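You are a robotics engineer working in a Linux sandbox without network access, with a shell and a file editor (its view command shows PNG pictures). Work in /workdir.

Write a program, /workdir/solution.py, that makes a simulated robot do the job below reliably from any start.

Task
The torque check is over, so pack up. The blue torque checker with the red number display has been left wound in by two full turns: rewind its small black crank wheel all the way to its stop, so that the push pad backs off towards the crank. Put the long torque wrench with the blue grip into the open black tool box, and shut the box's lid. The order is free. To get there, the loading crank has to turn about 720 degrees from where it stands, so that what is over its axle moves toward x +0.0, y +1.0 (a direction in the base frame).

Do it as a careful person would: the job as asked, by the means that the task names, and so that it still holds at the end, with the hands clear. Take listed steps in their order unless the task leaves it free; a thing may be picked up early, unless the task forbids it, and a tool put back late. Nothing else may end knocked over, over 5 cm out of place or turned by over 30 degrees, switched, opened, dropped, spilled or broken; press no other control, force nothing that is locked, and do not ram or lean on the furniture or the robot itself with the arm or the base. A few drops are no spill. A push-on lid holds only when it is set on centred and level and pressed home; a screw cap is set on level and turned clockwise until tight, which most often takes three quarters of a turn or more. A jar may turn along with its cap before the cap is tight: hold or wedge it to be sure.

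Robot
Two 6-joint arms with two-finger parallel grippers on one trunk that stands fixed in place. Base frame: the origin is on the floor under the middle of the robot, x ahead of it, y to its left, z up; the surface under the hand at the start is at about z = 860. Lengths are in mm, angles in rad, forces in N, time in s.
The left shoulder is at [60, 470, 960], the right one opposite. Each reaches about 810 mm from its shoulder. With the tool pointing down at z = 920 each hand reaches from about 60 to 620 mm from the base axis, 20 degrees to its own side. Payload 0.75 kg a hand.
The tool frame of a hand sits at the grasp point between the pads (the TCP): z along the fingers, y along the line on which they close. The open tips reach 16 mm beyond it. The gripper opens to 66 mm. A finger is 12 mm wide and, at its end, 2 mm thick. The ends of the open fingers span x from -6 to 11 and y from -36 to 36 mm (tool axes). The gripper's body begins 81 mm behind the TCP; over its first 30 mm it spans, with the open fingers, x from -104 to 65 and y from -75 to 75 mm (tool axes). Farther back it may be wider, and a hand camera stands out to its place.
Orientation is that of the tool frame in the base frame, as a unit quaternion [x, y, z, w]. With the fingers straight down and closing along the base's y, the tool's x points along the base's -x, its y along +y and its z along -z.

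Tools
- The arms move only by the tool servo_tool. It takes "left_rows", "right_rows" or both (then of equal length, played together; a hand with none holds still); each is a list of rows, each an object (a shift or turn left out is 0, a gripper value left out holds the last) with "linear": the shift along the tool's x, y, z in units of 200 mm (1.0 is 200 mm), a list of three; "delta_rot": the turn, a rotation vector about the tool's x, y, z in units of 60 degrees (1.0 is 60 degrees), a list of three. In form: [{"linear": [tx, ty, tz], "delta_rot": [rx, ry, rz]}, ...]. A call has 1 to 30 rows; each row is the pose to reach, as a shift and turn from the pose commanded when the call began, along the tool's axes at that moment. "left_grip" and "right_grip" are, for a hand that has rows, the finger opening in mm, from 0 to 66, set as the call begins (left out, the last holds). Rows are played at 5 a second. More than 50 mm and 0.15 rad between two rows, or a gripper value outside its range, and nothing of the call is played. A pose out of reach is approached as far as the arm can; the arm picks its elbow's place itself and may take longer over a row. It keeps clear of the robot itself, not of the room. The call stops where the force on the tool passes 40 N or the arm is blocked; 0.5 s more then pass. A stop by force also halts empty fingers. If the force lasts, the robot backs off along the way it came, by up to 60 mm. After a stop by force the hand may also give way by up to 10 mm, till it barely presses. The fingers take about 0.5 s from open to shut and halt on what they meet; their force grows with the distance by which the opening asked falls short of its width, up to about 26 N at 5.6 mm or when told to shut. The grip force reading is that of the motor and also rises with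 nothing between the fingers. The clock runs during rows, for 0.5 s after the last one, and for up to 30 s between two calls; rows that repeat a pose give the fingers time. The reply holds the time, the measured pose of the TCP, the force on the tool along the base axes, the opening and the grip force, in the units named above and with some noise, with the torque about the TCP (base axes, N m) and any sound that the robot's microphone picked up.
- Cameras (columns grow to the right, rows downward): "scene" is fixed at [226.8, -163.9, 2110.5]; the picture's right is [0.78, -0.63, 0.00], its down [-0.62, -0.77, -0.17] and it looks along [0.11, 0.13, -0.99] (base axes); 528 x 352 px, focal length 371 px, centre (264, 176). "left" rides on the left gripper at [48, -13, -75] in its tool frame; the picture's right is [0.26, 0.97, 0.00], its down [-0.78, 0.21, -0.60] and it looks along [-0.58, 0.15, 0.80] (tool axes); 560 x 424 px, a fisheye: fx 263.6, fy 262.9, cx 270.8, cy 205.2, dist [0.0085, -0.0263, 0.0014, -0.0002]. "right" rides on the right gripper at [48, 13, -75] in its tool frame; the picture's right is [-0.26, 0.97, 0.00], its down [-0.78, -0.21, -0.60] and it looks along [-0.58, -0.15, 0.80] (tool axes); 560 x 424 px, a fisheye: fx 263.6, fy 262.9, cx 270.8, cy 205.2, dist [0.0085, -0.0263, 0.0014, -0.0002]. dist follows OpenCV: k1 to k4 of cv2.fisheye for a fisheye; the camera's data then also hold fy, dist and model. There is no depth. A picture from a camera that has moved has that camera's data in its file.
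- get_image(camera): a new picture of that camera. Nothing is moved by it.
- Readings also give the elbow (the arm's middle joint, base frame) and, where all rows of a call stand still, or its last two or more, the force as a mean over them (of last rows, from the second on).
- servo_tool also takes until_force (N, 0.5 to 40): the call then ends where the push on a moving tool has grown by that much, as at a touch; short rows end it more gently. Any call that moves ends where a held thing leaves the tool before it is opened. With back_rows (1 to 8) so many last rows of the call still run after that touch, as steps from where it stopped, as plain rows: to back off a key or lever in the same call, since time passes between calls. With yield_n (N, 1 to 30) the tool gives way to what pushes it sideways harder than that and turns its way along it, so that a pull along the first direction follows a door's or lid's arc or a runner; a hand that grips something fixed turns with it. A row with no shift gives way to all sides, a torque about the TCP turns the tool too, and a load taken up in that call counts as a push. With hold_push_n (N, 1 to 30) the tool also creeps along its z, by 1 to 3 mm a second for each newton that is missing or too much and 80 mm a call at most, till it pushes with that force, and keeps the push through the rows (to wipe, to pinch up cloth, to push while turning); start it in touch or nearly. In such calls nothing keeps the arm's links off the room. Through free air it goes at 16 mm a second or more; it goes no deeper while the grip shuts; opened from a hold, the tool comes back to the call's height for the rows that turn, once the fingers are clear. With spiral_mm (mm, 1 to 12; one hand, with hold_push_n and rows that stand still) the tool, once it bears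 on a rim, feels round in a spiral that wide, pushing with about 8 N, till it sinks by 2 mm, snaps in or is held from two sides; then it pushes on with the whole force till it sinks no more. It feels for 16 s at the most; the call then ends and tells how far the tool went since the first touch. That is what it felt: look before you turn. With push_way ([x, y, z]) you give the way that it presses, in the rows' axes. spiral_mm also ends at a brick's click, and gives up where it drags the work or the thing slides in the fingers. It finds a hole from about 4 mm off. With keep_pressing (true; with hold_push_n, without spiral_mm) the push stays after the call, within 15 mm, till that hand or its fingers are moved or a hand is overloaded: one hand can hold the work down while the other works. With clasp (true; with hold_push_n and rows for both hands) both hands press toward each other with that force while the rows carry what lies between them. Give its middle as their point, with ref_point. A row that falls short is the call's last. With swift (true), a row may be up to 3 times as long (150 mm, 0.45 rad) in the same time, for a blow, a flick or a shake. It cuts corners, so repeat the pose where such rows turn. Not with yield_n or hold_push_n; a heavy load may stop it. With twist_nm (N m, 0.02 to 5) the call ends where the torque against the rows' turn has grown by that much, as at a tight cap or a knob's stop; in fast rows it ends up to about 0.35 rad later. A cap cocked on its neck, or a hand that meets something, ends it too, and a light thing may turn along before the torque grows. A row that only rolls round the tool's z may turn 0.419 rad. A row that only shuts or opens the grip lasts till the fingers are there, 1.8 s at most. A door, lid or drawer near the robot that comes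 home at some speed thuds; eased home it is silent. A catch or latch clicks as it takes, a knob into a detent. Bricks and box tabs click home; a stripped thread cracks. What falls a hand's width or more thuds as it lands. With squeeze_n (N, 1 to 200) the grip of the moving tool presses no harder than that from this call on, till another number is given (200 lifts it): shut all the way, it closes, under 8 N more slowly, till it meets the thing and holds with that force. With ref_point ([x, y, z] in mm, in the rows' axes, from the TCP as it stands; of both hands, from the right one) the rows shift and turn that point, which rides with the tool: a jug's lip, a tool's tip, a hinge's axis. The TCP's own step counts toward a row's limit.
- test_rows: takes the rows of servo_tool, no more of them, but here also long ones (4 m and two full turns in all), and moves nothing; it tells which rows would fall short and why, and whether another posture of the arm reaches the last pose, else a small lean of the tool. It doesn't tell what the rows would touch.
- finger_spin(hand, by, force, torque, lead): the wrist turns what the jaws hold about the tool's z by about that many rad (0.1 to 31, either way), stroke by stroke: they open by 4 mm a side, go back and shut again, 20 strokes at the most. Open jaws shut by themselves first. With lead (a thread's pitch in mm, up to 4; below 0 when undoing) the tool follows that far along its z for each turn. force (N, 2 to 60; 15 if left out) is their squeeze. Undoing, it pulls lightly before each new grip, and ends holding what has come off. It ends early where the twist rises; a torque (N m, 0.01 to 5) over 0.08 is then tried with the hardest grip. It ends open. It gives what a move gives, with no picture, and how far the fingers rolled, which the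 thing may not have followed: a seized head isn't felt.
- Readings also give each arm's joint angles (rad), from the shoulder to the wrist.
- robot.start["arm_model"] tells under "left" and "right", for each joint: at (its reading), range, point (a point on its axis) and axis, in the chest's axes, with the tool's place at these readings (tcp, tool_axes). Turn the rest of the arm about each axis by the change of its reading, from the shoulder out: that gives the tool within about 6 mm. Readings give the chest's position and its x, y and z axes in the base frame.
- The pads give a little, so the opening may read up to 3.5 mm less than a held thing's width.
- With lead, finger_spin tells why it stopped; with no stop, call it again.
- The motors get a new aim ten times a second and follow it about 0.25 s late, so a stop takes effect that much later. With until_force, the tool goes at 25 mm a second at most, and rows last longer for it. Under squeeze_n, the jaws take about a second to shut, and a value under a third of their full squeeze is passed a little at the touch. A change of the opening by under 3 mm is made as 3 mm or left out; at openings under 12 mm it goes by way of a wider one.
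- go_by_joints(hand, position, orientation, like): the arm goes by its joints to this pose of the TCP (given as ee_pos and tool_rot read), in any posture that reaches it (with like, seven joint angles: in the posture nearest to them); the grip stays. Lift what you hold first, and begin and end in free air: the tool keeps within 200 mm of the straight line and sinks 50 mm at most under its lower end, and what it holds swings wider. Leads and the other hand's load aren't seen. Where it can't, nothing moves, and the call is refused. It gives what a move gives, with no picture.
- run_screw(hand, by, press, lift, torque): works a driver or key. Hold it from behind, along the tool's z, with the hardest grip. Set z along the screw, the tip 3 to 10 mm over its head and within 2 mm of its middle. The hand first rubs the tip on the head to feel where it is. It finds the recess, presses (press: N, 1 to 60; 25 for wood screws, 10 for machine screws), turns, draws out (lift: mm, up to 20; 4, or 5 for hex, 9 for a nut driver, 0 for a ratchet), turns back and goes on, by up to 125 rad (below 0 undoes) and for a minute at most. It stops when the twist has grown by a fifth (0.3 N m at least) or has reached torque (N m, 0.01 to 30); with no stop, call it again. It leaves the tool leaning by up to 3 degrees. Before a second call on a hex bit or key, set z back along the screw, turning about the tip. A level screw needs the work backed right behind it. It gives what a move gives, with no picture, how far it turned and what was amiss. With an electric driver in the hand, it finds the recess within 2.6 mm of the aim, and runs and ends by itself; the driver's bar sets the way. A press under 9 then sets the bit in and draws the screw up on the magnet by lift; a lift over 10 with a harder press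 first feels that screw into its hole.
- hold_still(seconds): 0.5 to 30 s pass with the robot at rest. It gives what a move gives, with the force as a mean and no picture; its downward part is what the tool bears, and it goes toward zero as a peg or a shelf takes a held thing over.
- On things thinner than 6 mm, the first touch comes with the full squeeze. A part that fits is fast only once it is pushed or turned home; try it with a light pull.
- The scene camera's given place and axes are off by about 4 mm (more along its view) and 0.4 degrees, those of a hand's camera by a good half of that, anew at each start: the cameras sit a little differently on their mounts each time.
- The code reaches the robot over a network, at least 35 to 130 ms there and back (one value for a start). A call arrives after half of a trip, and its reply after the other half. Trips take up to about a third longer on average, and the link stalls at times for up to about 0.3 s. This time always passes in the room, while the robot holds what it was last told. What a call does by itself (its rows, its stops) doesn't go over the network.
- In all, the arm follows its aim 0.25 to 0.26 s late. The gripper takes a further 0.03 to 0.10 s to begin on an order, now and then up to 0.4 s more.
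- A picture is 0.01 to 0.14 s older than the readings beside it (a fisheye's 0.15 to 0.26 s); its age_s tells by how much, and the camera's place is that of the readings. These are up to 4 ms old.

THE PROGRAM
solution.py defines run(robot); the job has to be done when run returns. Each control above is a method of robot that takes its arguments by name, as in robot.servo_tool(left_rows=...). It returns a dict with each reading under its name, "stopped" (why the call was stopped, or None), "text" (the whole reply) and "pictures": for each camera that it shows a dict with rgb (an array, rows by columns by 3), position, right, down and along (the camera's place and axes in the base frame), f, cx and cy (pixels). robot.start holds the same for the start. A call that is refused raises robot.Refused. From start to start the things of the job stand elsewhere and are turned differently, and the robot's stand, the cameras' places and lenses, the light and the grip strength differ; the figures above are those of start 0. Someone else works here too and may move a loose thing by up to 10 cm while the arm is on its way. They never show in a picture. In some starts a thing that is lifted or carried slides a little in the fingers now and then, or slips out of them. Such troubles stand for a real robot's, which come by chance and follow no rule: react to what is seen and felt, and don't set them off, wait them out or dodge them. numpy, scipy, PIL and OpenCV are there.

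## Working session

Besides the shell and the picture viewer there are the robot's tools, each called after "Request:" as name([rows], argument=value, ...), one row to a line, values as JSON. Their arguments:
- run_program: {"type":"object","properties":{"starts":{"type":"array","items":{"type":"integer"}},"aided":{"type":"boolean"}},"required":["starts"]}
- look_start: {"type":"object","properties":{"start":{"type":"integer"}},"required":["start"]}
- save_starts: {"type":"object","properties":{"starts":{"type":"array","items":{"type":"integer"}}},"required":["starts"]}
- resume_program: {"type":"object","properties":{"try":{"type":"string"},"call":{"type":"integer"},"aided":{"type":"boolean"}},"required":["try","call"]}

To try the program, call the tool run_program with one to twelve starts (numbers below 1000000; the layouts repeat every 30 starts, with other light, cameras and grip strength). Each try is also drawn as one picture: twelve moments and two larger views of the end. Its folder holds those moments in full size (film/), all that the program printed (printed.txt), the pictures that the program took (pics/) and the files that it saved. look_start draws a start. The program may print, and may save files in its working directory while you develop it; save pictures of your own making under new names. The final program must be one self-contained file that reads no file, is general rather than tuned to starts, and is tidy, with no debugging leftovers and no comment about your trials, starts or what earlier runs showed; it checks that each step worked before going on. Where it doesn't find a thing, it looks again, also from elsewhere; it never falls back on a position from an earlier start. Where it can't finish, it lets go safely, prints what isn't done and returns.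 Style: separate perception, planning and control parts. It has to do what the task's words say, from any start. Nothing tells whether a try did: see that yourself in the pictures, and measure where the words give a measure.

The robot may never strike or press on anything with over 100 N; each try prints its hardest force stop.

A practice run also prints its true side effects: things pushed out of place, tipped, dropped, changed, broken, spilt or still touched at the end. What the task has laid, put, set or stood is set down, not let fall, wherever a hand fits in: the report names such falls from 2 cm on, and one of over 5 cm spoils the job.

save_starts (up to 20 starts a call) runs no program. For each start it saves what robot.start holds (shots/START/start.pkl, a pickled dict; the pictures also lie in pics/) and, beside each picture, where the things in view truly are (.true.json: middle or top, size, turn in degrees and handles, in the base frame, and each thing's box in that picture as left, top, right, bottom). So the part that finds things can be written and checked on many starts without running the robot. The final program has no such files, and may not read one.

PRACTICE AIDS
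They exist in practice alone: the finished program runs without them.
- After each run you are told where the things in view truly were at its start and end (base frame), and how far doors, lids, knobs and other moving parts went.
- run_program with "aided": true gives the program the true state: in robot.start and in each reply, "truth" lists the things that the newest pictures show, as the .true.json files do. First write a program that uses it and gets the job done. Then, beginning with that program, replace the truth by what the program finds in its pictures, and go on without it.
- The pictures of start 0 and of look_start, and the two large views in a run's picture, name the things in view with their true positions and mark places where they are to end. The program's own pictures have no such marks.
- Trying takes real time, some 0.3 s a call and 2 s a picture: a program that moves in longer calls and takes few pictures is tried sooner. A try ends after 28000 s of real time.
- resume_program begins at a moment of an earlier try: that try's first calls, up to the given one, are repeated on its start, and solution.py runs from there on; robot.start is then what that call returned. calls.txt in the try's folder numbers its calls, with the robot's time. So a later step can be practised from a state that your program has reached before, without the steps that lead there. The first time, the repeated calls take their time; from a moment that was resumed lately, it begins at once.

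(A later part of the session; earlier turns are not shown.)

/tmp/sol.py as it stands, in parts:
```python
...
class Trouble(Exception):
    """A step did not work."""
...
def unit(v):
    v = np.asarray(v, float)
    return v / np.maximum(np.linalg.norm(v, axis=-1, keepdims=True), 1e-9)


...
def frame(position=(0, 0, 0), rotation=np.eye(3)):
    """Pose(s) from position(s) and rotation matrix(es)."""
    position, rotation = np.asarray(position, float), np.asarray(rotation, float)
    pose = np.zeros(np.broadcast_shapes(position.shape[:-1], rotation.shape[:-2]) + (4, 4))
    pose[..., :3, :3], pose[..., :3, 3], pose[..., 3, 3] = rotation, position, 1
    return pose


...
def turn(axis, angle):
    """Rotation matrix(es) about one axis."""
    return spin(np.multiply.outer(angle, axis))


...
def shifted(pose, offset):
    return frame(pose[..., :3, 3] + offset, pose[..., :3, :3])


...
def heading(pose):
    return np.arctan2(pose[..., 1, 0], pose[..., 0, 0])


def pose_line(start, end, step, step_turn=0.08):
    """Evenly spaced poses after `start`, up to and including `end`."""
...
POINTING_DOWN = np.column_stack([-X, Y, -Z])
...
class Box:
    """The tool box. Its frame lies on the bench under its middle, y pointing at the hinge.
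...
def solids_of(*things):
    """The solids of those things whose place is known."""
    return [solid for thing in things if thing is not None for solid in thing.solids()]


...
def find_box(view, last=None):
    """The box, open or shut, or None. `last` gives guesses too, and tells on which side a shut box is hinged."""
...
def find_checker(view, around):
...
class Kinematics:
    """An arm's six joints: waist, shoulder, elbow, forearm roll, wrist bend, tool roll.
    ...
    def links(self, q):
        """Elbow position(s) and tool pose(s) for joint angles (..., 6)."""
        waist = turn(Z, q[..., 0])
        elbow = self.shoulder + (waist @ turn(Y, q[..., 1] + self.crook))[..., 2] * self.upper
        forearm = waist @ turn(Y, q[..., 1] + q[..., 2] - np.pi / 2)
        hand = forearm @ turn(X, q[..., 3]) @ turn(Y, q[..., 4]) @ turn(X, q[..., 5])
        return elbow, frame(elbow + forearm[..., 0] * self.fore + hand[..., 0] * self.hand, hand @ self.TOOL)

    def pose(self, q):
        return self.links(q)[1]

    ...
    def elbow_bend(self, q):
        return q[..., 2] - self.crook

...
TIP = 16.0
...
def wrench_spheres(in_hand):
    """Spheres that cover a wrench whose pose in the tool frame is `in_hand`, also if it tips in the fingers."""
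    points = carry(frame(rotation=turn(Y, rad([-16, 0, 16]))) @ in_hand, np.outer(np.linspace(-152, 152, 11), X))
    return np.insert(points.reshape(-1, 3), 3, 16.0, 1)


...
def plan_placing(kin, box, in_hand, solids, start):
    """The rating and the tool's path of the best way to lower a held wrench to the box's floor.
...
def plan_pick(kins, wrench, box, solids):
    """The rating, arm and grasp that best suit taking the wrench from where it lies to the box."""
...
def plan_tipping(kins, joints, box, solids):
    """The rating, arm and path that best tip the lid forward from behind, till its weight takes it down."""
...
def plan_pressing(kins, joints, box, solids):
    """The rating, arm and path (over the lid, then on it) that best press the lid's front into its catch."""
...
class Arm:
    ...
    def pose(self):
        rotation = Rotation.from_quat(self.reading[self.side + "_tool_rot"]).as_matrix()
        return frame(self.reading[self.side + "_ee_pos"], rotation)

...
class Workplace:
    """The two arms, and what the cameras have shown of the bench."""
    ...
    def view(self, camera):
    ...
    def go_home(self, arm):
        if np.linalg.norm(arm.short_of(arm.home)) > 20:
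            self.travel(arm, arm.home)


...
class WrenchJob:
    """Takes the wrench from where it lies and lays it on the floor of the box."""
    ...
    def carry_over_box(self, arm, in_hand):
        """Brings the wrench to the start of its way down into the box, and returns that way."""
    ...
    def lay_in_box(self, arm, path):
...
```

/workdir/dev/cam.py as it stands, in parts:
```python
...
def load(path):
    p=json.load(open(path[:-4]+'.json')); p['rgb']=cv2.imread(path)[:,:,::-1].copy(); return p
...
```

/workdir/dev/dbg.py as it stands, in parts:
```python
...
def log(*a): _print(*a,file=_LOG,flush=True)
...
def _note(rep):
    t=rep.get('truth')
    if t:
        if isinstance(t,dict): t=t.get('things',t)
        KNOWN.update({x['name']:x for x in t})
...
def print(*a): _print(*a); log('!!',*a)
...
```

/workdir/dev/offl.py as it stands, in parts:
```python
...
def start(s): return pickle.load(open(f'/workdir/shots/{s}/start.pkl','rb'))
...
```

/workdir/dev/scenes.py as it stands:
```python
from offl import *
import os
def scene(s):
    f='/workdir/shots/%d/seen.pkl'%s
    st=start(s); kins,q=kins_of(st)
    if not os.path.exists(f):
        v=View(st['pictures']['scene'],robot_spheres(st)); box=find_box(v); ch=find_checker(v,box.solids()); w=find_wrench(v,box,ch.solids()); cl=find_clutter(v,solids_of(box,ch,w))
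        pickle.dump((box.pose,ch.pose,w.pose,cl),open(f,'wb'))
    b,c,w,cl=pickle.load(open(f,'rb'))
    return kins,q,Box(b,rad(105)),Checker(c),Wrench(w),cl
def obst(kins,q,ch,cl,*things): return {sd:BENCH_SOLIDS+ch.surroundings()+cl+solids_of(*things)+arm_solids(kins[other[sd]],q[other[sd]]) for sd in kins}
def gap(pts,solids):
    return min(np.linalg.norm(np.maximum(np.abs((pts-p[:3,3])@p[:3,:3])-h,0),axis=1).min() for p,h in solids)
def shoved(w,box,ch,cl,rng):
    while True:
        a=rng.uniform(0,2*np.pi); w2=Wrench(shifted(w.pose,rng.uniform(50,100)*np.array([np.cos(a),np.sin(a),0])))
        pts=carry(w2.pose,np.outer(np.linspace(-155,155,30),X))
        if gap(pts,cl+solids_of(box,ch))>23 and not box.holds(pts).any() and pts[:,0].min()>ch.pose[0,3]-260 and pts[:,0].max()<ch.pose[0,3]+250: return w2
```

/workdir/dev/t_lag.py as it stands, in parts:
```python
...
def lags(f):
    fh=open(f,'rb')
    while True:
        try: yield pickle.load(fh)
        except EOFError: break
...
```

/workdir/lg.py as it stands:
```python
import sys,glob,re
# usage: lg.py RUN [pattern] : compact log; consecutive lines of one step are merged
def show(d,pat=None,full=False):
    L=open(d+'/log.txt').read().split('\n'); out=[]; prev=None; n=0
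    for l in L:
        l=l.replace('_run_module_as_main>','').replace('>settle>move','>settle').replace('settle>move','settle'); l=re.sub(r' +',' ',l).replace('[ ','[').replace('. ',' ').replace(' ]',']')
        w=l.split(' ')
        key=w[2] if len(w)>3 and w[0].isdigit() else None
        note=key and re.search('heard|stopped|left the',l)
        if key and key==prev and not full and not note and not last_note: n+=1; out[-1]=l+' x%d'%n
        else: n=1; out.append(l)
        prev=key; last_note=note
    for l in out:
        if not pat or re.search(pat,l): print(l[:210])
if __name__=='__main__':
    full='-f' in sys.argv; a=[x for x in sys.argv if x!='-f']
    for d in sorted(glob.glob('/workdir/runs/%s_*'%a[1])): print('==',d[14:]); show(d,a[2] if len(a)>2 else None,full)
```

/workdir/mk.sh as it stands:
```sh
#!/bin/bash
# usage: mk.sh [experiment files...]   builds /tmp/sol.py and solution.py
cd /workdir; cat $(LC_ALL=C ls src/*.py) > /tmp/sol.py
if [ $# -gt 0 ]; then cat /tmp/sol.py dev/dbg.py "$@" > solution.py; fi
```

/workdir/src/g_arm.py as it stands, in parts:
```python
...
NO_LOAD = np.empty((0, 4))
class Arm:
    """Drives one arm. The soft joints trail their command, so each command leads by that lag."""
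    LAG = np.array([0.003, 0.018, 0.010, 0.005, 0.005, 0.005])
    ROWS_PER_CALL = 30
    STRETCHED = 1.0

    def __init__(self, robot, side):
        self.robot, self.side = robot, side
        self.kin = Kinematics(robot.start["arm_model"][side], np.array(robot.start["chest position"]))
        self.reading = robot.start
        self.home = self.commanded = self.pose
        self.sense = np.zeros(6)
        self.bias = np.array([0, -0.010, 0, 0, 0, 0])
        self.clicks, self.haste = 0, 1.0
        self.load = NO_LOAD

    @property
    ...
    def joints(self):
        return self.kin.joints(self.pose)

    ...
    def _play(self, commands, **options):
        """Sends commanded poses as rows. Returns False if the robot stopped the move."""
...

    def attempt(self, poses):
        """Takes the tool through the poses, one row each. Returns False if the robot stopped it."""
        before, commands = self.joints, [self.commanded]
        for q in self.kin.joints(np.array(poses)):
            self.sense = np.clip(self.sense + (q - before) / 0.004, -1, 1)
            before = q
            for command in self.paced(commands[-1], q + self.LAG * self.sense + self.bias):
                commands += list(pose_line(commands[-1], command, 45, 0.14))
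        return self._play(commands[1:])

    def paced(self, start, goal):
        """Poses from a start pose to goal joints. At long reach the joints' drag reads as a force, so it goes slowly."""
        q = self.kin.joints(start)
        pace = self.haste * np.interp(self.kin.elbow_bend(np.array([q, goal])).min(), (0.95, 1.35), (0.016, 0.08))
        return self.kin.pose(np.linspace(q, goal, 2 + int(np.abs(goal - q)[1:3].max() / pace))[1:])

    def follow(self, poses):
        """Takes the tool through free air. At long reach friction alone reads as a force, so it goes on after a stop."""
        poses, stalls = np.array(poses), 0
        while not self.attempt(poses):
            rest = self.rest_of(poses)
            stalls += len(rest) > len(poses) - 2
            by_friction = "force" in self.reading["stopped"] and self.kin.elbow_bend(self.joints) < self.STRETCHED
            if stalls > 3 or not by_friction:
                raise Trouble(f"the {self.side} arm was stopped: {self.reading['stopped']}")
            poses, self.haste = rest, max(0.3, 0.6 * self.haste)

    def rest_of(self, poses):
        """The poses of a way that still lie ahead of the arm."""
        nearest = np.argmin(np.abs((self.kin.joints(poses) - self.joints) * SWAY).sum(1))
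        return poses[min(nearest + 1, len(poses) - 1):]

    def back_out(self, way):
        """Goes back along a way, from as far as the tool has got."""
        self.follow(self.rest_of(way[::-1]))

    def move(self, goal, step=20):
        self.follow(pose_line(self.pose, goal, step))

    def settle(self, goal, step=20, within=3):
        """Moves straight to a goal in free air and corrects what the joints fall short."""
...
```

```bash
cd /workdir; cat > /tmp/an.py <<'E'
import re,pickle,numpy as np
exec(open('/tmp/sol.py').read())
s=pickle.load(open('shots/6/start.pkl','rb')); kin=Kinematics(s['arm_model']['right'],np.array(s['chest position']))
L=open('runs/022_start6/printed.txt').read().split('\n'); print(L[0])
q=np.array(eval(L[0].split('] ')[0]+']')); el,T=kin.links(q); w=T[:3,3]-T[:3,2]*kin.hand; ax=turn(Z,q[0])@Y
print(w-kin.shoulder,el-kin.shoulder,T[:3,3]-kin.shoulder,kin.upper,kin.fore,kin.hand)
for l in L[1:]:
    m=re.findall(r'\[.*?\]',l)
    if len(m)<2: continue
    F=np.array(eval(m[0])); print(l[:45],'wrist: %.1f %.1f'%tuple(ax@np.cross(w-p,F)/1000 for p in (kin.shoulder,el)))
E
python /tmp/an.py
```

```text
[0.959, 0.721, 0.749, 0.584, 0.742, -0.671] [0.96, 0.719, 0.0, 0.752, 0.586, 0.74, -0.672]
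[310.85784888 443.07241309 216.16309203] [139.4272771  198.72871261 185.97476491] [340.56931911 614.9750251  118.96134039] 305.80987557631295 300.00603327266606 199.70343011575943
cmd 0.000 0.000 meas 0.002 0.000 0.000 tau 2. wrist: 1.1 1.1
cmd 0.000 0.000 meas 0.002 0.000 0.002 tau 2. wrist: 1.1 1.1
cmd -0.010 0.000 meas 0.002 0.000 0.010 tau 3 wrist: 1.8 1.8
cmd -0.020 0.000 meas 0.002 0.000 0.026 tau 5 wrist: 3.9 2.5
cmd -0.030 0.000 meas 0.002 0.004 0.028 tau 2 wrist: 5.7 0.8
cmd -0.040 0.000 meas 0.000 0.005 0.042 tau 6 wrist: 7.1 2.4
cmd -0.050 0.000 meas -0.002 0.007 0.049 tau  wrist: 8.3 1.3
cmd -0.040 0.000 meas -0.002 0.007 0.045 tau  wrist: 6.9 1.8
cmd -0.030 0.000 meas -0.003 0.009 0.030 tau  wrist: 5.2 2.2
cmd -0.020 0.000 meas -0.003 0.011 0.021 tau  wrist: 3.2 0.6
cmd -0.020 -0.010 meas -0.003 0.005 0.026 tau wrist: 3.3 3.1
cmd -0.020 -0.020 meas -0.003 0.002 0.033 tau wrist: 3.4 3.0
cmd -0.020 -0.030 meas -0.003 -0.015 0.047 ta wrist: 2.9 3.1
cmd -0.020 -0.020 meas -0.003 -0.015 0.047 ta wrist: 2.7 0.4
cmd -0.020 -0.010 meas -0.003 -0.005 0.033 ta wrist: 3.4 0.6
cmd -0.020 0.000 meas -0.005 0.005 0.024 tau  wrist: 3.0 -0.1
cmd -0.020 0.010 meas -0.005 0.011 0.019 tau  wrist: 2.6 -0.1
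cmd -0.020 0.020 meas -0.005 0.021 0.007 tau  wrist: 2.6 -0.1
cmd -0.020 0.030 meas -0.005 0.032 -0.005 tau wrist: 2.5 -0.0
cmd -0.020 0.040 meas -0.005 0.039 -0.014 tau wrist: 2.4 0.1
cmd -0.020 0.050 meas -0.005 0.040 -0.019 tau wrist: 2.0 0.1
cmd -0.030 0.020 meas -0.005 0.025 0.012 tau  wrist: 3.7 2.6
cmd -0.040 0.020 meas -0.005 0.023 0.016 tau  wrist: 5.7 2.5
cmd -0.050 0.020 meas -0.007 0.023 0.031 tau  wrist: 5.8 2.7
cmd -0.060 0.020 meas -0.009 0.023 0.037 tau  wrist: 8.5 2.9
cmd -0.070 0.020 meas -0.009 0.021 0.054 tau  wrist: 8.9 3.8
cmd -0.080 0.020 meas -0.010 0.019 0.061 tau  wrist: 10.0 3.7
```

```bash
cd /workdir; cat dev/t_pl5.py; cat > /tmp/an.py <<'E'
import re,pickle,numpy as np
exec(open('/tmp/sol.py').read())
np.set_printoptions(precision=2,suppress=True,linewidth=200)
for st in (5,6):
    f=open('runs/020_start%d/lags.pkl'%st,'rb'); R=[]
    try:
        while 1: R.append(pickle.load(f))
    except EOFError: pass
    s=pickle.load(open('shots/%d/start.pkl'%st,'rb')); kin=Kinematics(s['arm_model']['right'],np.array(s['chest position']))
    r=[r for r in R if 'lay_in_box' in r[1]][0]
    print(r[3]); print(np.column_stack([r[4][:,:2],kin.elbow_bend(r[4]),r[4][:,3:],kin.pose(r[4])[:,:3,3]]))
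E
python /tmp/an.py
```

```text
from scenes import *
for s,d in ((5,0),(5,12),(5,24),(5,34),(6,0),(9,0),(8,0)):
    kins,q,box,ch,w,cl=scene(s); box=replace(box,pose=shifted(box.pose,d*unit([407,610,0]))); so=obst(kins,q,ch,cl,box,ch)
    t=time.time(); r0,side,g=plan_pick(kins,w,box,so); t=time.time()-t
    if side is None: print(s,d,'none'); continue
    kin=kins[side]; r,path=plan_placing(kin,box,np.linalg.inv(g),so[side],kin.joints(w.pose@g)); qq=kin.joints(path)
    print(s,d,'%.0f %.0f'%(r0,r),'lean %.0f'%np.degrees(np.arcsin(-g[0,2])),'gap',clearance(kin,qq,hand_spheres(30,False),so[side]).round(),'elbow',kin.elbow_bend(qq),(np.linalg.inv(box.pose)@path[-1]@np.linalg.inv(g))[:2,3].round(),'%.1fs'%t)
[ 0.92  0.76  0.74  0.46  0.53 -0.7 ]
[[   0.92    0.74    0.59    0.51    0.5    -0.76  464.78  133.64 1078.9 ]
 [   0.92    0.74    0.63    0.55    0.46   -0.81  464.78  133.64 1067.23]
 [   0.92    0.74    0.67    0.59    0.43   -0.86  464.78  133.64 1055.57]
 [   0.92    0.74    0.7     0.64    0.4    -0.91  464.78  133.64 1043.9 ]
 [   0.92    0.75    0.73    0.69    0.37   -0.97  464.78  133.64 1032.23]
 [   0.92    0.76    0.76    0.75    0.35   -1.03  464.78  133.64 1020.57]
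 [   0.92    0.76    0.78    0.76    0.34   -1.04  464.32  131.77 1011.07]
 [   0.92    0.76    0.8     0.77    0.34   -1.06  463.86  129.9  1001.57]
 [   0.91    0.76    0.81    0.77    0.33   -1.07  463.4   128.03  992.07]
 [   0.91    0.77    0.83    0.77    0.33   -1.08  462.94  126.16  982.57]
 [   0.91    0.77    0.84    0.78    0.32   -1.09  462.48  124.29  973.07]
 [   0.92    0.79    0.82    0.67    0.35   -0.99  462.43  124.08  964.09]
 [   0.92    0.8     0.8     0.58    0.38   -0.91  462.38  123.88  955.1 ]
 [   0.92    0.82    0.77    0.5     0.41   -0.84  462.33  123.68  946.12]
 [   0.92    0.84    0.74    0.43    0.45   -0.78  462.28  123.47  937.14]
 [   0.93    0.86    0.71    0.37    0.49   -0.73  462.23  123.27  928.16]
 [   0.93    0.89    0.67    0.31    0.54   -0.68  462.34  123.72  920.36]
 [   0.93    0.92    0.62    0.27    0.59   -0.64  462.45  124.16  912.56]
 [   0.94    0.95    0.57    0.22    0.64   -0.6   462.56  124.61  904.77]]
[ 0.96  0.73  0.74  0.58  0.75 -0.66]
[[   0.96    0.7     0.6     0.61    0.7    -0.71  400.48  144.07 1079.27]
 [   0.96    0.7     0.64    0.64    0.67   -0.74  400.48  144.07 1067.61]
 [   0.96    0.7     0.68    0.67    0.64   -0.78  400.48  144.07 1055.94]
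 [   0.96    0.7     0.72    0.71    0.61   -0.83  400.48  144.07 1044.27]
 [   0.96    0.7     0.75    0.74    0.58   -0.87  400.48  144.07 1032.61]
 [   0.96    0.71    0.78    0.78    0.55   -0.91  400.48  144.07 1020.94]
 [   0.96    0.71    0.8     0.78    0.55   -0.92  400.14  142.18 1011.44]
 [   0.96    0.71    0.82    0.78    0.54   -0.93  399.79  140.29 1001.94]
 [   0.96    0.72    0.84    0.78    0.54   -0.94  399.45  138.4   992.43]
 [   0.96    0.72    0.85    0.78    0.53   -0.94  399.11  136.51  982.93]
 [   0.96    0.73    0.87    0.78    0.53   -0.95  398.77  134.62  973.43]
 [   0.96    0.74    0.84    0.71    0.55   -0.89  398.73  134.43  964.44]
 [   0.96    0.76    0.82    0.65    0.58   -0.83  398.7   134.23  955.45]
 [   0.97    0.78    0.79    0.59    0.61   -0.78  398.66  134.04  946.46]
 [   0.97    0.81    0.75    0.53    0.65   -0.73  398.63  133.85  937.47]
 [   0.97    0.83    0.72    0.48    0.69   -0.68  398.59  133.65  928.48]
 [   0.98    0.86    0.67    0.43    0.73   -0.64  398.68  134.12  920.68]
 [   0.98    0.89    0.62    0.39    0.78   -0.6   398.76  134.58  912.87]
 [   0.99    0.93    0.56    0.35    0.83   -0.56  398.84  135.05  905.06]]
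```

```bash
cd /workdir; cp -r src old/src_v020; python - <<'E'
import re
p='src/g_arm.py'; s=open(p).read()
a=s.index('    def attempt(self, poses):'); b=s.index('    def rest_of(self, poses):')
s=s[:a]+'''    def attempt(self, poses):
        """Takes the tool through the poses. Returns False if the robot stopped it."""
        way, commands = [self.joints, *self.kin.joints(np.array(poses))], [self.commanded]
        for aim in (aim for before, q in zip(way, way[1:]) for aim in self.aims(before, q)):
            for command in self.paced(commands[-1], aim):
                commands += list(pose_line(commands[-1], command, 45, 0.14))
        return self._play(commands[1:])

    def aims(self, before, q):
        """The joint commands for one step.

        At long reach, a shoulder and an elbow that drag against each other read as a force that stops the robot.
        There they take turns: first the one that raises the hand, then the one that lowers it.
        """
        self.sense = np.clip(self.sense + (q - before) / 0.004, -1, 1)
        stretched = self.STRETCHED if self.sense[2] > 0 else self.NEARLY_STRAIGHT
        if self.sense[1] * self.sense[2] > -0.1 or self.kin.elbow_bend(q) > stretched:
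            return [q + self.LAG * self.sense + self.bias]
        self.sense[1:3] = 1
        shoulder, elbow = np.minimum(before - q, 0)[1:3]
        top = q + (0, shoulder, elbow, 0, -shoulder - elbow, 0)
        return np.array([before - self.RAISING, top - self.RAISING, top, q]) + self.LAG * self.sense + self.bias

    def paced(self, start, goal):
        """Poses from a start pose to goal joints, which lie the closer the longer the reach is."""
        q = self.kin.joints(start)
        pace = np.interp(self.kin.elbow_bend(np.array([q, goal])).min(), (0.95, 1.35), (0.016, 0.08))
        return self.kin.pose(np.linspace(q, goal, 2 + int(np.abs(goal - q)[1:3].max() / pace))[1:])

    def follow(self, poses):
        """Takes the tool through free air. At long reach friction alone can stop it, so there it goes on a few times."""
        poses, stalls = np.array(poses), 0
        while not self.attempt(poses):
            rest = self.rest_of(poses)
            stalls += len(rest) > len(poses) - 2
            by_friction = "force" in self.reading["stopped"] and self.kin.elbow_bend(self.joints) < self.STRETCHED
            if stalls > 3 or not by_friction:
                raise Trouble(f"the {self.side} arm was stopped: {self.reading['stopped']}")
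            poses = rest

'''+s[b:]
s=s.replace('''    ROWS_PER_CALL = 30
    STRETCHED = 1.0
''','''    RAISING = np.array([0, 0.056, 0.020, 0, 0, 0])
    ROWS_PER_CALL = 30
    STRETCHED, NEARLY_STRAIGHT = 1.0, 0.7
''').replace("        self.clicks, self.haste = 0, 1.0\n        self.load = NO_LOAD\n","        self.clicks, self.load = 0, NO_LOAD\n")
open(p,'w').write(s)
E
cat > dev/mk_carry.py <<'E'
# usage: mk_carry.py RUN_DIR  -> writes /tmp/x_carry.py that goes on after the (first) lift; prints the call to resume from
import sys,re,pickle,numpy as np
d='/workdir/runs/'+sys.argv[1]; f=open(d+'/lags.pkl','rb'); R=[]
try:
    while 1: R.append(pickle.load(f))
except EOFError: pass
r=[r for r in R if 'lift' in r[1]][0]
L=open(d+'/log.txt').read().split('\n'); k=[i for i,l in enumerate(L) if 'lift>move' in l][0]
pk=[l for l in L[:k] if 'plan_pick' in l][-1]; z,x=[np.array(v.split(),float) for v in re.findall(r'\[(.*?)\]',pk)]
t=float(L[k].split()[0]); call=[l.split()[0] for l in open(d+'/calls.txt') if len(l.split())>3 and l.split()[3]=='servo_tool' and abs(float(l.split()[1])-t)<=0.55][-1]
print(call,t)
open('/tmp/x_carry.py','w').write(f'''
def run(robot):
    _note(robot.start)
    place=Workplace(robot); arm=place.arms[{r[0]!r}]
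    arm.commanded=arm.kin.pose(np.array({r[5].tolist()})); arm.sense=np.array({r[7].tolist()})
    arm.home=frame((300,-470 if arm.side=='right' else 470,1158),POINTING_DOWN)
    place.scene=place.view('scene'); place.box=find_box(place.scene,None); place.checker=find_checker(place.scene,solids_of(place.box))
    z=unit({z.tolist()}); x=np.array({x.tolist()}); x=unit(x-z*(x@z)); grasp=frame(3*X-z*(TIP-12),np.column_stack([x,np.cross(z,x),z]))
    job=WrenchJob(place); in_hand=np.linalg.inv(grasp); job.taken_from=shifted(arm.pose,-100*Z); job.unset=True; arm.load=wrench_spheres(in_hand)
    go_on(place,job,arm,in_hand)
''')
E
cat > dev/x_lay.py <<'E'
def go_on(place,job,arm,in_hand):
    job.lay_in_box(arm,job.carry_over_box(arm,in_hand))
    place.go_home(arm)
E
python dev/mk_carry.py 020_start6; ./mk.sh /tmp/x_carry.py dev/x_lay.py
```

```text
99 160.0
```

Request:
resume_program(try="020_start6", call=99, aided=true)

```text
start 6: the program crashed; ended at 209 s after 15 calls; force stops 6, the hardest at 40 N; side effects: wrench is still touched; wrench does not stay where it was left; picture: runs/023_start6/film.png
truly, at the start (base frame, mm): loading crank middle [508.0, 420.0, 919.0], turned to 720.0 degrees (shut 0.0, open 1080.0); torque wrench middle [480.0, -184.0, 873.0], turned -176.0 degrees; tool box middle [404.0, 151.0, 921.0], turned -101.0 degrees; tool box lid middle [575.0, 118.0, 1077.0], turned to 105.0 degrees (shut 0.0, open 105.0); torque checker push pad middle [624.0, 420.0, 919.0], slid to -0.0 (shut 0.0, open 26.0); red rag middle [453.0, -701.0, 861.0], its own corners [[324.0, -638.0, 861.0], [386.0, -825.0, 862.0], [575.0, -763.0, 861.0], [513.0, -576.0, 861.0]], 100% lying open; tool battery middle [550.0, -281.0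, 892.0], turned -90.0 degrees
truly, at the end (base frame, mm): loading crank middle [508.0, 420.0, 919.0], turned to 720.0 degrees (shut 0.0, open 1080.0); torque wrench middle [395.0, 162.0, 1077.0], turned -101.0 degrees; tool box middle [404.0, 151.0, 921.0], turned -101.0 degrees; tool box lid middle [575.0, 118.0, 1077.0], turned to 105.0 degrees (shut 0.0, open 105.0); torque checker push pad middle [624.0, 420.0, 919.0], slid to -0.0 (shut 0.0, open 26.0)
truly, parts that move: loading crank turns from 0 (shut) to 1080 (open) degrees: 720 at the start, 720 to 720 on the way, 720 at the end; tool box lid turns from 0 (shut) to 105 (open) degrees: 105 at the start, 105 to 105 on the way, 105 at the end; torque checker push pad slides from 0 (shut) to 26 (open) mm: -0 at the start, -0 to -0 on the way, -0 at the end; thirty millimetre black bolt drawer slides from 0 (shut) to 126 (open) mm: 0 at the start, 0 to 0 on the way, 0 at the end; twelve millimetre black bolt drawer slides from 0 (shut) to 126 (open) mm: 0 at the start, 0 to 0 on the way, 0 at the end; twelve millimetre brass bolt drawer slides from 0 (shut) to 126 (open) mm: 0 at the start, 0 to 0 on the way, 0 at the end; thirty millimetre stainless bolt drawer slides from 0 (shut) to 126 (open) mm: 0 at the start, 0 to 0 on the way, 0 at the end
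Traceback (most recent call last):
  File "solution.py", line 1781, in run
    go_on(place,job,arm,in_hand)
    ~~~~~^^^^^^^^^^^^^^^^^^^^^^^
  File "solution.py", line 1783, in go_on
    job.lay_in_box(arm,job.carry_over_box(arm,in_hand))
                       ~~~~~~~~~~~~~~~~~~^^^^^^^^^^^^^
  File "solution.py", line 1516, in carry_over_box
    place.travel(arm, path[0])
    ~~~~~~~~~~~~^^^^^^^^^^^^^^
  File "solution.py", line 1356, in travel
    arm.travel(goal, self.obstacles(self.box, self.checker, self.wrench)[arm.side])
    ~~~~~~~~~~^^^^^^^^^^^^^^^^^^^^^^^^^^^^^^^^^^^^^^^^^^^^^^^^^^^^^^^^^^^^^^^^^^^^^
  File "solution.py", line 1245, in travel
    self.follow(self.kin.pose(plan_route(self.kin, self.joints, self.kin.joints(goal), hand, solids)))
    ~~~~~~~~~~~^^^^^^^^^^^^^^^^^^^^^^^^^^^^^^^^^^^^^^^^^^^^^^^^^^^^^^^^^^^^^^^^^^^^^^^^^^^^^^^^^^^^^^^
  File "solution.py", line 1217, in follow
    raise Trouble(f"the {self.side} arm was stopped: {self.reading['stopped']}")
<run_path>.Trouble: the right arm was stopped: stopped in row 5 (right hand): the force on the tool passed its limit at 40 N (the readings are from after the stop); the commanded pose is now the measured one
```

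```bash
cd /workdir; python lg.py 023 -f | cut -c1-150
```

```text
== 023_start6
 # find_box [401.4 150.4 860] -100.3 lid 105 w103 q0.54 w82 q0.33 
 # find_checker [517.8 416.5 915] 0.1 w208 q0.55 
192 r carry_over_box>travel>travel 120 [401.3 144.1 1069.6] o15.5 F [2 2 2] e0.55 W[396, 160, 1066] -101/17 p16 B[404, 151] -101 L105.0
193 r travel>settle 3 [402.9 144 1074] o15.5 F [-3 -4 -10] e0.55 W[397, 161, 1071] -102/17 p17 B[404, 151] -101 L105.0
194 r travel>settle 1 [402.6 145.5 1078.9] o15.5 F [15 18 -2] e0.54 W[397, 162, 1076] -102/18 p17 B[404, 151] -101 L105.0
195 r travel>settle 1 [401.6 145.7 1077.3] o15.5 F [0 2 0] e0.54 W[396, 162, 1074] -102/18 p17 B[404, 151] -101 L105.0 stopped in row 1 (right hand): 
197 r travel>settle 12 [400.4 146.7 1076.6] o15.5 F [2 3 -1] e0.55 W[395, 163, 1073] -102/18 p18 B[404, 151] -101 L105.0 stopped in row 7 (right hand)
199 r travel>settle 5 [400.3 145.8 1075.7] o15.5 F [10 13 -14] e0.55 W[395, 162, 1073] -102/17 p17 B[404, 151] -101 L105.0
 # find_box [403.4 150.1 860] -100.0 lid 104 w94 q0.55 w79 q0.34 
 # held_wrench_slide -5.928553312303368 w55 q0.69 [-5.93 -10.19 0 0 0]
204 r carry_over_box>travel>travel 21 [399.2 145.5 1081.4] o15.5 F [-2 -1 -2] e0.54 W[393, 162, 1078] -101/18 p18 B[404, 151] -101 L105.0 stopped in r
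206 r carry_over_box>travel>travel 16 [399.7 145.3 1083.1] o15.5 F [1 2 0] e0.54 W[394, 162, 1080] -101/18 p18 B[404, 151] -101 L105.0 stopped in row 
208 r carry_over_box>travel>travel 17 [398.4 145.8 1083.4] o15.5 F [3 5 3] e0.54 W[393, 162, 1080] -101/18 p18 B[404, 151] -101 L105.0 stopped in row 
209 r carry_over_box>travel>travel 16 [400.2 146 1079.9] o15.5 F [2 2 0] e0.56 W[395, 162, 1077] -101/19 p18 B[404, 151] -101 L105.0 stopped in row 5 
```

```bash
cd /workdir; cat dev/scenes.py; cat > dev/t_bend.py <<'E'
from scenes import *
for s in range(20):
    kins,q,box,ch,w,cl=scene(s); so=obst(kins,q,ch,cl,box,ch)
    r0,side,g=plan_pick(kins,w,box,so)
    kin=kins[side]; r,path=plan_placing(kin,box,np.linalg.inv(g),so[side],kin.joints(w.pose@g)); qq=kin.joints(path)
    so2=obst(kins,q,ch,cl,ch)
    rt,st,pt=plan_tipping(kins,q,box,so2); rp,sp,pp=plan_pressing(kins,q,replace(box,lid=Box.ON_CATCH),so2)
    print(s,'box',box.pose[:2,3].round(),'%.0f'%np.degrees(heading(box.pose)),'W',w.pose[:2,3].round(),'%.0f'%np.degrees(heading(w.pose)),side[0],'%.0f %.0f'%(r0,r),'lean %.0f'%np.degrees(np.arcsin(-g[0,2])),'pick e%.2f'%kin.elbow_bend(kin.joints(w.pose@g)),'place e%.2f'%kin.elbow_bend(qq).min(),'| tip',st[0],'%.0f e%.2f'%(rt,kins[st].elbow_bend(kins[st].joints(pt)).min()),'press',sp[0],'e%.2f'%kins[sp].elbow_bend(kins[sp].joints(pp)).min(),flush=True)
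E
./mk.sh; cd dev; python t_bend.py
```

```text
from offl import *
import os
def scene(s):
    f='/workdir/shots/%d/seen.pkl'%s
    st=start(s); kins,q=kins_of(st)
    if not os.path.exists(f):
        v=View(st['pictures']['scene'],robot_spheres(st)); box=find_box(v); ch=find_checker(v,box.solids()); w=find_wrench(v,box,ch.solids()); cl=find_clutter(v,solids_of(box,ch,w))
        pickle.dump((box.pose,ch.pose,w.pose,cl),open(f,'wb'))
    b,c,w,cl=pickle.load(open(f,'rb'))
    return kins,q,Box(b,rad(105)),Checker(c),Wrench(w),cl
def obst(kins,q,ch,cl,*things): return {sd:BENCH_SOLIDS+ch.surroundings()+cl+solids_of(*things)+arm_solids(kins[other[sd]],q[other[sd]]) for sd in kins}
def gap(pts,solids):
    return min(np.linalg.norm(np.maximum(np.abs((pts-p[:3,3])@p[:3,:3])-h,0),axis=1).min() for p,h in solids)
def shoved(w,box,ch,cl,rng):
    while True:
        a=rng.uniform(0,2*np.pi); w2=Wrench(shifted(w.pose,rng.uniform(50,100)*np.array([np.cos(a),np.sin(a),0])))
        pts=carry(w2.pose,np.outer(np.linspace(-155,155,30),X))
        if gap(pts,cl+solids_of(box,ch))>23 and not box.holds(pts).any() and pts[:,0].min()>ch.pose[0,3]-260 and pts[:,0].max()<ch.pose[0,3]+250: return w2
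0 box [ 454. -213.] -18 W [ 419. -417.] -1 r 22 21 lean -8 pick e1.90 place e1.02 | tip l 10 e0.99 press r e1.00
1 box [426. -65.] -74 W [ 425. -357.] 167 r 11 21 lean -32 pick e1.33 place e0.86 | tip l 8 e0.90 press r e0.80
2 box [405.  98.] 85 W [ 417. -245.] -1 r 16 16 lean -40 pick e1.99 place e0.77 | tip l 16 e0.88 press l e0.84
3 box [332.  77.] -90 W [ 401. -197.] 176 r 12 18 lean -24 pick e1.31 place e0.82 | tip l 8 e0.84 press l e0.87
4 box [437.   9.] 91 W [ 465. -352.] 180 r 10 8 lean 32 pick e1.97 place e0.86 | tip l 15 e0.83 press r e0.84
5 box [467. 140.] -104 W [ 513. -231.] -166 r -8 -11 lean 45 pick e1.77 place e0.54 | tip r 4 e0.75 press l e0.74
6 box [401. 150.] -100 W [ 476. -183.] -175 r 9 7 lean 40 pick e1.70 place e0.55 | tip r 4 e0.73 press l e1.05
7 box [381. -54.] -97 W [ 450. -375.] 167 r 22 22 lean 8 pick e1.77 place e0.80 | tip r 8 e0.81 press r e0.91
8 box [421. 108.] -88 W [ 533. -185.] 175 r 6 8 lean 40 pick e1.53 place e0.63 | tip l 1 e0.64 press l e1.02
9 box [378. 166.] 82 W [ 433. -100.] 176 r -4 4 lean 40 pick e1.67 place e0.51 | tip l 16 e1.02 press l e0.82
10 box [465. -84.] 79 W [ 542. -416.] -174 r 15 13 lean 24 pick e1.65 place e0.79 | tip r 15 e0.86 press r e0.91
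11 box [310. 105.] 90 W [ 394. -297.] 99 r 19 18 lean 32 pick e1.55 place e0.90 | tip l 16 e0.89 press l e0.85
12 box [419.  18.] -90 W [ 430. -387.] -92 r 21 21 lean 32 pick e1.79 place e0.75 | tip l -4 e0.52 press l e0.92
13 box [410.   3.] -86 W [ 453. -342.] 180 r 20 19 lean 24 pick e1.92 place e0.78 | tip l 6 e0.76 press r e0.85
14 box [362. -72.] -90 W [ 460. -381.] 172 r 22 21 lean 16 pick e1.85 place e1.09 | tip r 7 e0.96 press r e1.07
15 box [436. 109.] -98 W [ 519. -181.] -13 r 2 7 lean -40 pick e1.55 place e0.62 | tip r 1 e0.70 press l e0.96
16 box [ 455. -112.] -35 W [ 495. -415.] 3 r 10 11 lean -16 pick e1.67 place e0.72 | tip l 11 e0.85 press r e0.80
17 box [389. 107.] 85 W [ 408. -282.] -76 r 16 16 lean -40 pick e1.47 place e0.75 | tip l 16 e0.97 press l e0.87
18 box [425. -73.] 58 W [ 489. -354.] -170 r 20 20 lean -24 pick e1.00 place e1.12 | tip l 14 e0.83 press r e0.89
19 box [420. -48.] -90 W [ 447. -370.] -5 r 22 21 lean -24 pick e1.95 place e0.87 | tip r -2 e0.56 press r e0.75
```

```bash
cd /workdir; python - <<'E'
from PIL import Image
import glob
ims=[Image.open(glob.glob('shots/%d/pics/*scene.png'%s)[0]) for s in (5,6,8,9,12,17)]
W=Image.new('RGB',(528*3,352*2))
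for i,m in enumerate(ims): W.paste(m,(528*(i%3),352*(i//3)))
W.save('v/m.png')
E
cat src/cd_finders.py
```

```text
# ---- finding things with the scene camera ----------------------------------------------

BENCH_X, BENCH_Y = (200, 760), (-700, 700)


def bench_guesses(view, layer, probes, suits, step, step_turn):
    """The places and headings (x, y, heading) on the bench where a layer's values at the probe points suit."""
    cells, guesses = lattice(np.arange(*BENCH_X, step), np.arange(*BENCH_Y, step), [0]), []
    for yaw in np.arange(0, 2 * np.pi, step_turn):
        values = view.look_up(layer, cells[:, None] + probes @ turn(Z, yaw).T)
        guesses.append(cells[suits(values)] + yaw * Z)
    return np.vstack(guesses)


def grey_layer(view):
    return (view.shades[COOL] > -1.5) & (view.shades[COOL] < 0.8)


def find_box(view, last=None):
    """The box, open or shut, or None. `last` gives guesses too, and tells on which side a shut box is hinged."""
    opened, shut, step, step_turn = OpenBoxModel(), ShutBoxModel(), 18, rad(7.5)
    probes = lattice((-130, 0, 130), (-50, 50), [BENCH + 80])
    places = bench_guesses(view, grey_layer(view), probes, lambda grey: grey.mean(1) > 0.8, step, step_turn)
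    open_guesses = likely_guesses(view, opened, np.insert(places, 3, Box.WIDE_OPEN, 1), (step, step, step_turn, 1), 4)
    shut_guesses = []
    if last is not None:
        place = (*last.pose[:2, 3], heading(last.pose))
        open_guesses += [(*place, lid) for lid in rad([105, 88, 70])]
        shut_guesses, places = [place], places[np.cos(places[:, 2] - place[2]) > 0]
    shut_guesses += likely_guesses(view, shut, places, (step, step, step_turn), 4)
    model, fit = opened, best_fit(view, opened, open_guesses, (12, 12, 0.08, 0.1))
    shut_fit = best_fit(view, shut, shut_guesses, (12, 12, 0.08))
    if fit.weight < opened.LEAST_WEIGHT or shut_fit.quality > 1.15 * fit.quality:
        model, fit = shut, shut_fit
    return model.thing(fit.values) if fit.quality > 0.38 and fit.weight >= model.LEAST_WEIGHT else None


def find_checker(view, around):
    model, step, step_turn, height = CheckerModel(around), 14, rad(6), BENCH + Checker.AXLE_HEIGHT
    probes = lattice((60, 190), (-90, -45, 45, 90), [height + Checker.PLATE[-1]])
    places = bench_guesses(view, view.shades[BLUE] > 1, probes, lambda blue: blue.mean(1) > 0.3, step, step_turn)
    guesses = likely_guesses(view, model, np.insert(places, 2, height, 1), (step, step, 1, step_turn), 6)
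    fit = best_fit(view, model, guesses, (10, 10, 0, 0.06))
    return model.thing(fit.values) if fit.quality > 0.3 else None


def find_wrench(view, box, around, last=None):
    """The wrench lying on the bench or in the box, or None. A hand may hide its grip, so `last` gives guesses too."""
    step, step_turn, height = 7, rad(4), BENCH + Wrench.RADIUS
    on_grip, beside_grip = [(90, 0), (140, 0)], [(90, -32), (90, 32), (140, -32), (140, 32), (35, 0), (195, 0)]
    places = bench_guesses(view, view.shades[BLUE], np.insert(on_grip + beside_grip, 2, height, 1),
                           lambda blue: blue[:, :2].max(1) > 2 * blue[:, 2:].max(1) + 0.6, step, step_turn)
    if last is not None:
        slid = carry(last.pose, lattice(*[np.arange(-105, 106, step)] * 2, [0]))
        places = np.vstack([places, np.insert(slid[:, :2], 2, heading(last.pose), 1)])
    guesses = np.insert(places, [2, 3], (height, 0), 1)
    inside, fits = box.holds(carry(flat_pose(*guesses[:, :4].T), np.outer(np.linspace(-130, 130, 5), X))), []
    for chrome, some in ((COOL, guesses[~inside.any(1)]), (LIGHT, guesses[inside.all(1)] + (0, 0, box.FLOOR, 0, 0))):
        model = WrenchModel(chrome, around + box.solids())
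        fits.append(best_fit(view, model, likely_guesses(view, model, some, (step, step, 1, step_turn, 1), 5),
                             (8, 8, 0, 0.08, 0)))
    fit = max(fits, key=lambda fit: fit.merit)
    return model.thing(fit.values) if fit.quality > 0.35 and fit.weight > 25 else None


def find_clutter(view, known):
    """Blocks around the small grey things on the bench that are none of the known solids."""
    step, height = 6, 66
    xs, ys = np.arange(*BENCH_X, step), np.arange(*BENCH_Y, step)
    cells = lattice(xs, ys, [BENCH + height / 2])
    grown = [(pose, half + 14) for pose, half in known]
    grey = view.look_up(grey_layer(view), cells) & ~crosses(view.pose[:3, 3], cells, grown, view.robot_spheres)
    grey = cv2.morphologyEx(np.uint8(grey).reshape(len(xs), len(ys)), cv2.MORPH_OPEN, np.ones((5, 5)))
    clutter = []
    for border in cv2.findContours(grey, cv2.RETR_EXTERNAL, cv2.CHAIN_APPROX_SIMPLE)[0]:
        middle, size, degrees = cv2.minAreaRect(np.float32(border[:, 0, ::-1] * step + (xs[0], ys[0])))
        if max(size) < 220:
            x, y = np.divide(size, 2)
            clutter += blocks(flat_pose(*middle, BENCH, rad(degrees)), (-x, x, -y, y, 0, height))
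    return clutter


def free_slides(view, wrench):
    """The shifts by which the lying wrench can slide over bare wood."""
    red, green, blue = np.moveaxis(cv2.blur(view.picture["rgb"], (2, 2)).astype(float), -1, 0)
    wood = (blue < 0.8 * red) & (green > 0.45 * (red + blue))
    size = np.array([Wrench.HALF_LENGTH, Wrench.RADIUS]) + 6
    footprint = lattice(np.linspace(-size[0], size[0], 30), np.linspace(-size[1], size[1], 4), [0])
    distance, bearing = lattice((45, 90), rad(np.arange(0, 360, 30))).T
    shifts = distance[:, None] * (turn(Z, bearing) @ X)
    swept = footprint + np.multiply.outer(np.linspace(0.1, 1, 10), shifts)[:, :, None]
    free = view.look_up(wood, carry(wrench.pose, swept)) | (np.abs(swept[..., :2]) < size + 3).all(-1)
    return shifts[(~free).sum((0, 2)) <= 3] @ wrench.pose[:3, :3].T


# ---- close looks with a hand's camera --------------------------------------------------

def align_view(view, tool, box):
    """Turns a hand's camera to where it sees the open box in its known place, if it shows enough of it."""
    model, errors = Askew(OpenBoxModel(), tool), rad(np.arange(-9, 10, 1.5))
    place = np.array([*box.pose[:2, 3], heading(box.pose), box.lid])
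    guesses = likely_guesses(view, model, lattice(*place[:, None], errors, errors, errors), (1, 1, 1, 1, *[rad(1.5)] * 3), 3)
    fit = best_fit(view, model, guesses, (6, 6, 0, 0.02, 0.03, 0.03, 0.03))
    if fit.quality > 0.28 and fit.weight > 25:
        view.pose = box.pose @ np.linalg.inv(model.poses(fit.values)[0]) @ view.pose


def sight_crank(view, tool, checker, around):
    """The checker where the arm's readings would have it, and its crank's angle; or None."""
    model, errors = Askew(CheckerModel(around), tool), rad(np.arange(-15, 16, 3))
    guesses, ray = [], unit(checker.pose[:3, 3] - view.pose[:3, 3])
    for farther in (-14, 0, 14):
        turned = lattice(*(checker.pose[:3, 3] + farther * ray)[:, None], [heading(checker.pose)], errors, errors, errors)
        guesses += likely_guesses(view, model, turned, (1, 1, 1, 1, *[rad(3)] * 3), 2)
    fit = best_fit(view, model, guesses, (8, 8, 8, 0, 0.04, 0.04, 0.04))
    if fit.quality < 0.4:
        return None
    return CheckerModel.thing(fit.values[:-3]), peg_angle(view, model.poses(fit.values)[0])


def peg_angle(view, pose):
    """The crank's angle at which the picture shows the strongest streaks along the chrome peg."""
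    angles = rad(np.arange(-180, 180, 2))
    axes = carry(pose, Checker.peg(angles[:, None], np.linspace(*Checker.PEG_SPAN, 16)[1:-1]))
    across = unit(np.cross(axes - view.pose[:3, 3], pose[:3, 0]))
    offsets = np.linspace(-1.25, 1.25, 21) * Checker.PEG_RADIUS
    profiles = view.look_up(view.shades[LIGHT], axes + np.multiply.outer(offsets, across)).mean(-1)
    streaks = np.abs(np.diff(profiles, axis=0)).sum(0)
    return angles[np.argmax(sum(np.roll(streaks, k) for k in range(-2, 3)))]


def sight_lying_wrench(view, wrench, chrome):
    """The wrench moved sideways and turned to where the arm's readings would have it, or None."""
    model, offsets, turns = WrenchModel(chrome, base=wrench.pose), np.arange(-36, 37, 6), rad(np.arange(-12, 13, 3))
    guesses = likely_guesses(view, model, lattice(offsets, offsets, [0], turns, turns[1::3]), (6, 6, 1, rad(3), 1), 4)
    fit = best_fit(view, model, guesses, (8, 8, 0, 0.05, 0.06))
    near = fit.quality > 0.3 and fit.weight > 25 and np.abs(fit.values[:2]).max() < 32
    return model.thing(fit.values * (0, 1, 0, 1, 0)) if near else None


def held_wrench_droop(view, wrench):
    """By what angle the lifted wrench's grip hangs lower than expected; 0 if that can't be seen."""
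    model = HeldWrenchModel(COOL, base=wrench.pose)
    guesses = lattice(np.arange(-40, 41, 5), [0], [0], rad(np.arange(-39, 40, 3)))
    fit = best_fit(view, model, likely_guesses(view, model, guesses, (5, 1, 1, rad(3)), 4), (5, 1.5, 2, 0.05))
    return fit.values[-1] if fit.quality > 0.15 else 0.0


def held_wrench_slide(view, wrench, around):
    """How far along its shaft the carried wrench is from where it is expected; 0 if that can't be seen."""
    model = WrenchModel(LIGHT, around, wrench.pose)
    guesses = lattice(np.arange(-48, 49, 4), np.arange(-24, 25, 4), [0], rad(np.arange(-10, 11, 2)), [0])
    fit = best_fit(view, model, likely_guesses(view, model, guesses, (4, 4, 1, rad(2), 1), 3), (6, 6, 0, 0.03, 0))
    return fit.values[0] if fit.quality > 0.35 and fit.weight > 20 else 0.0
```

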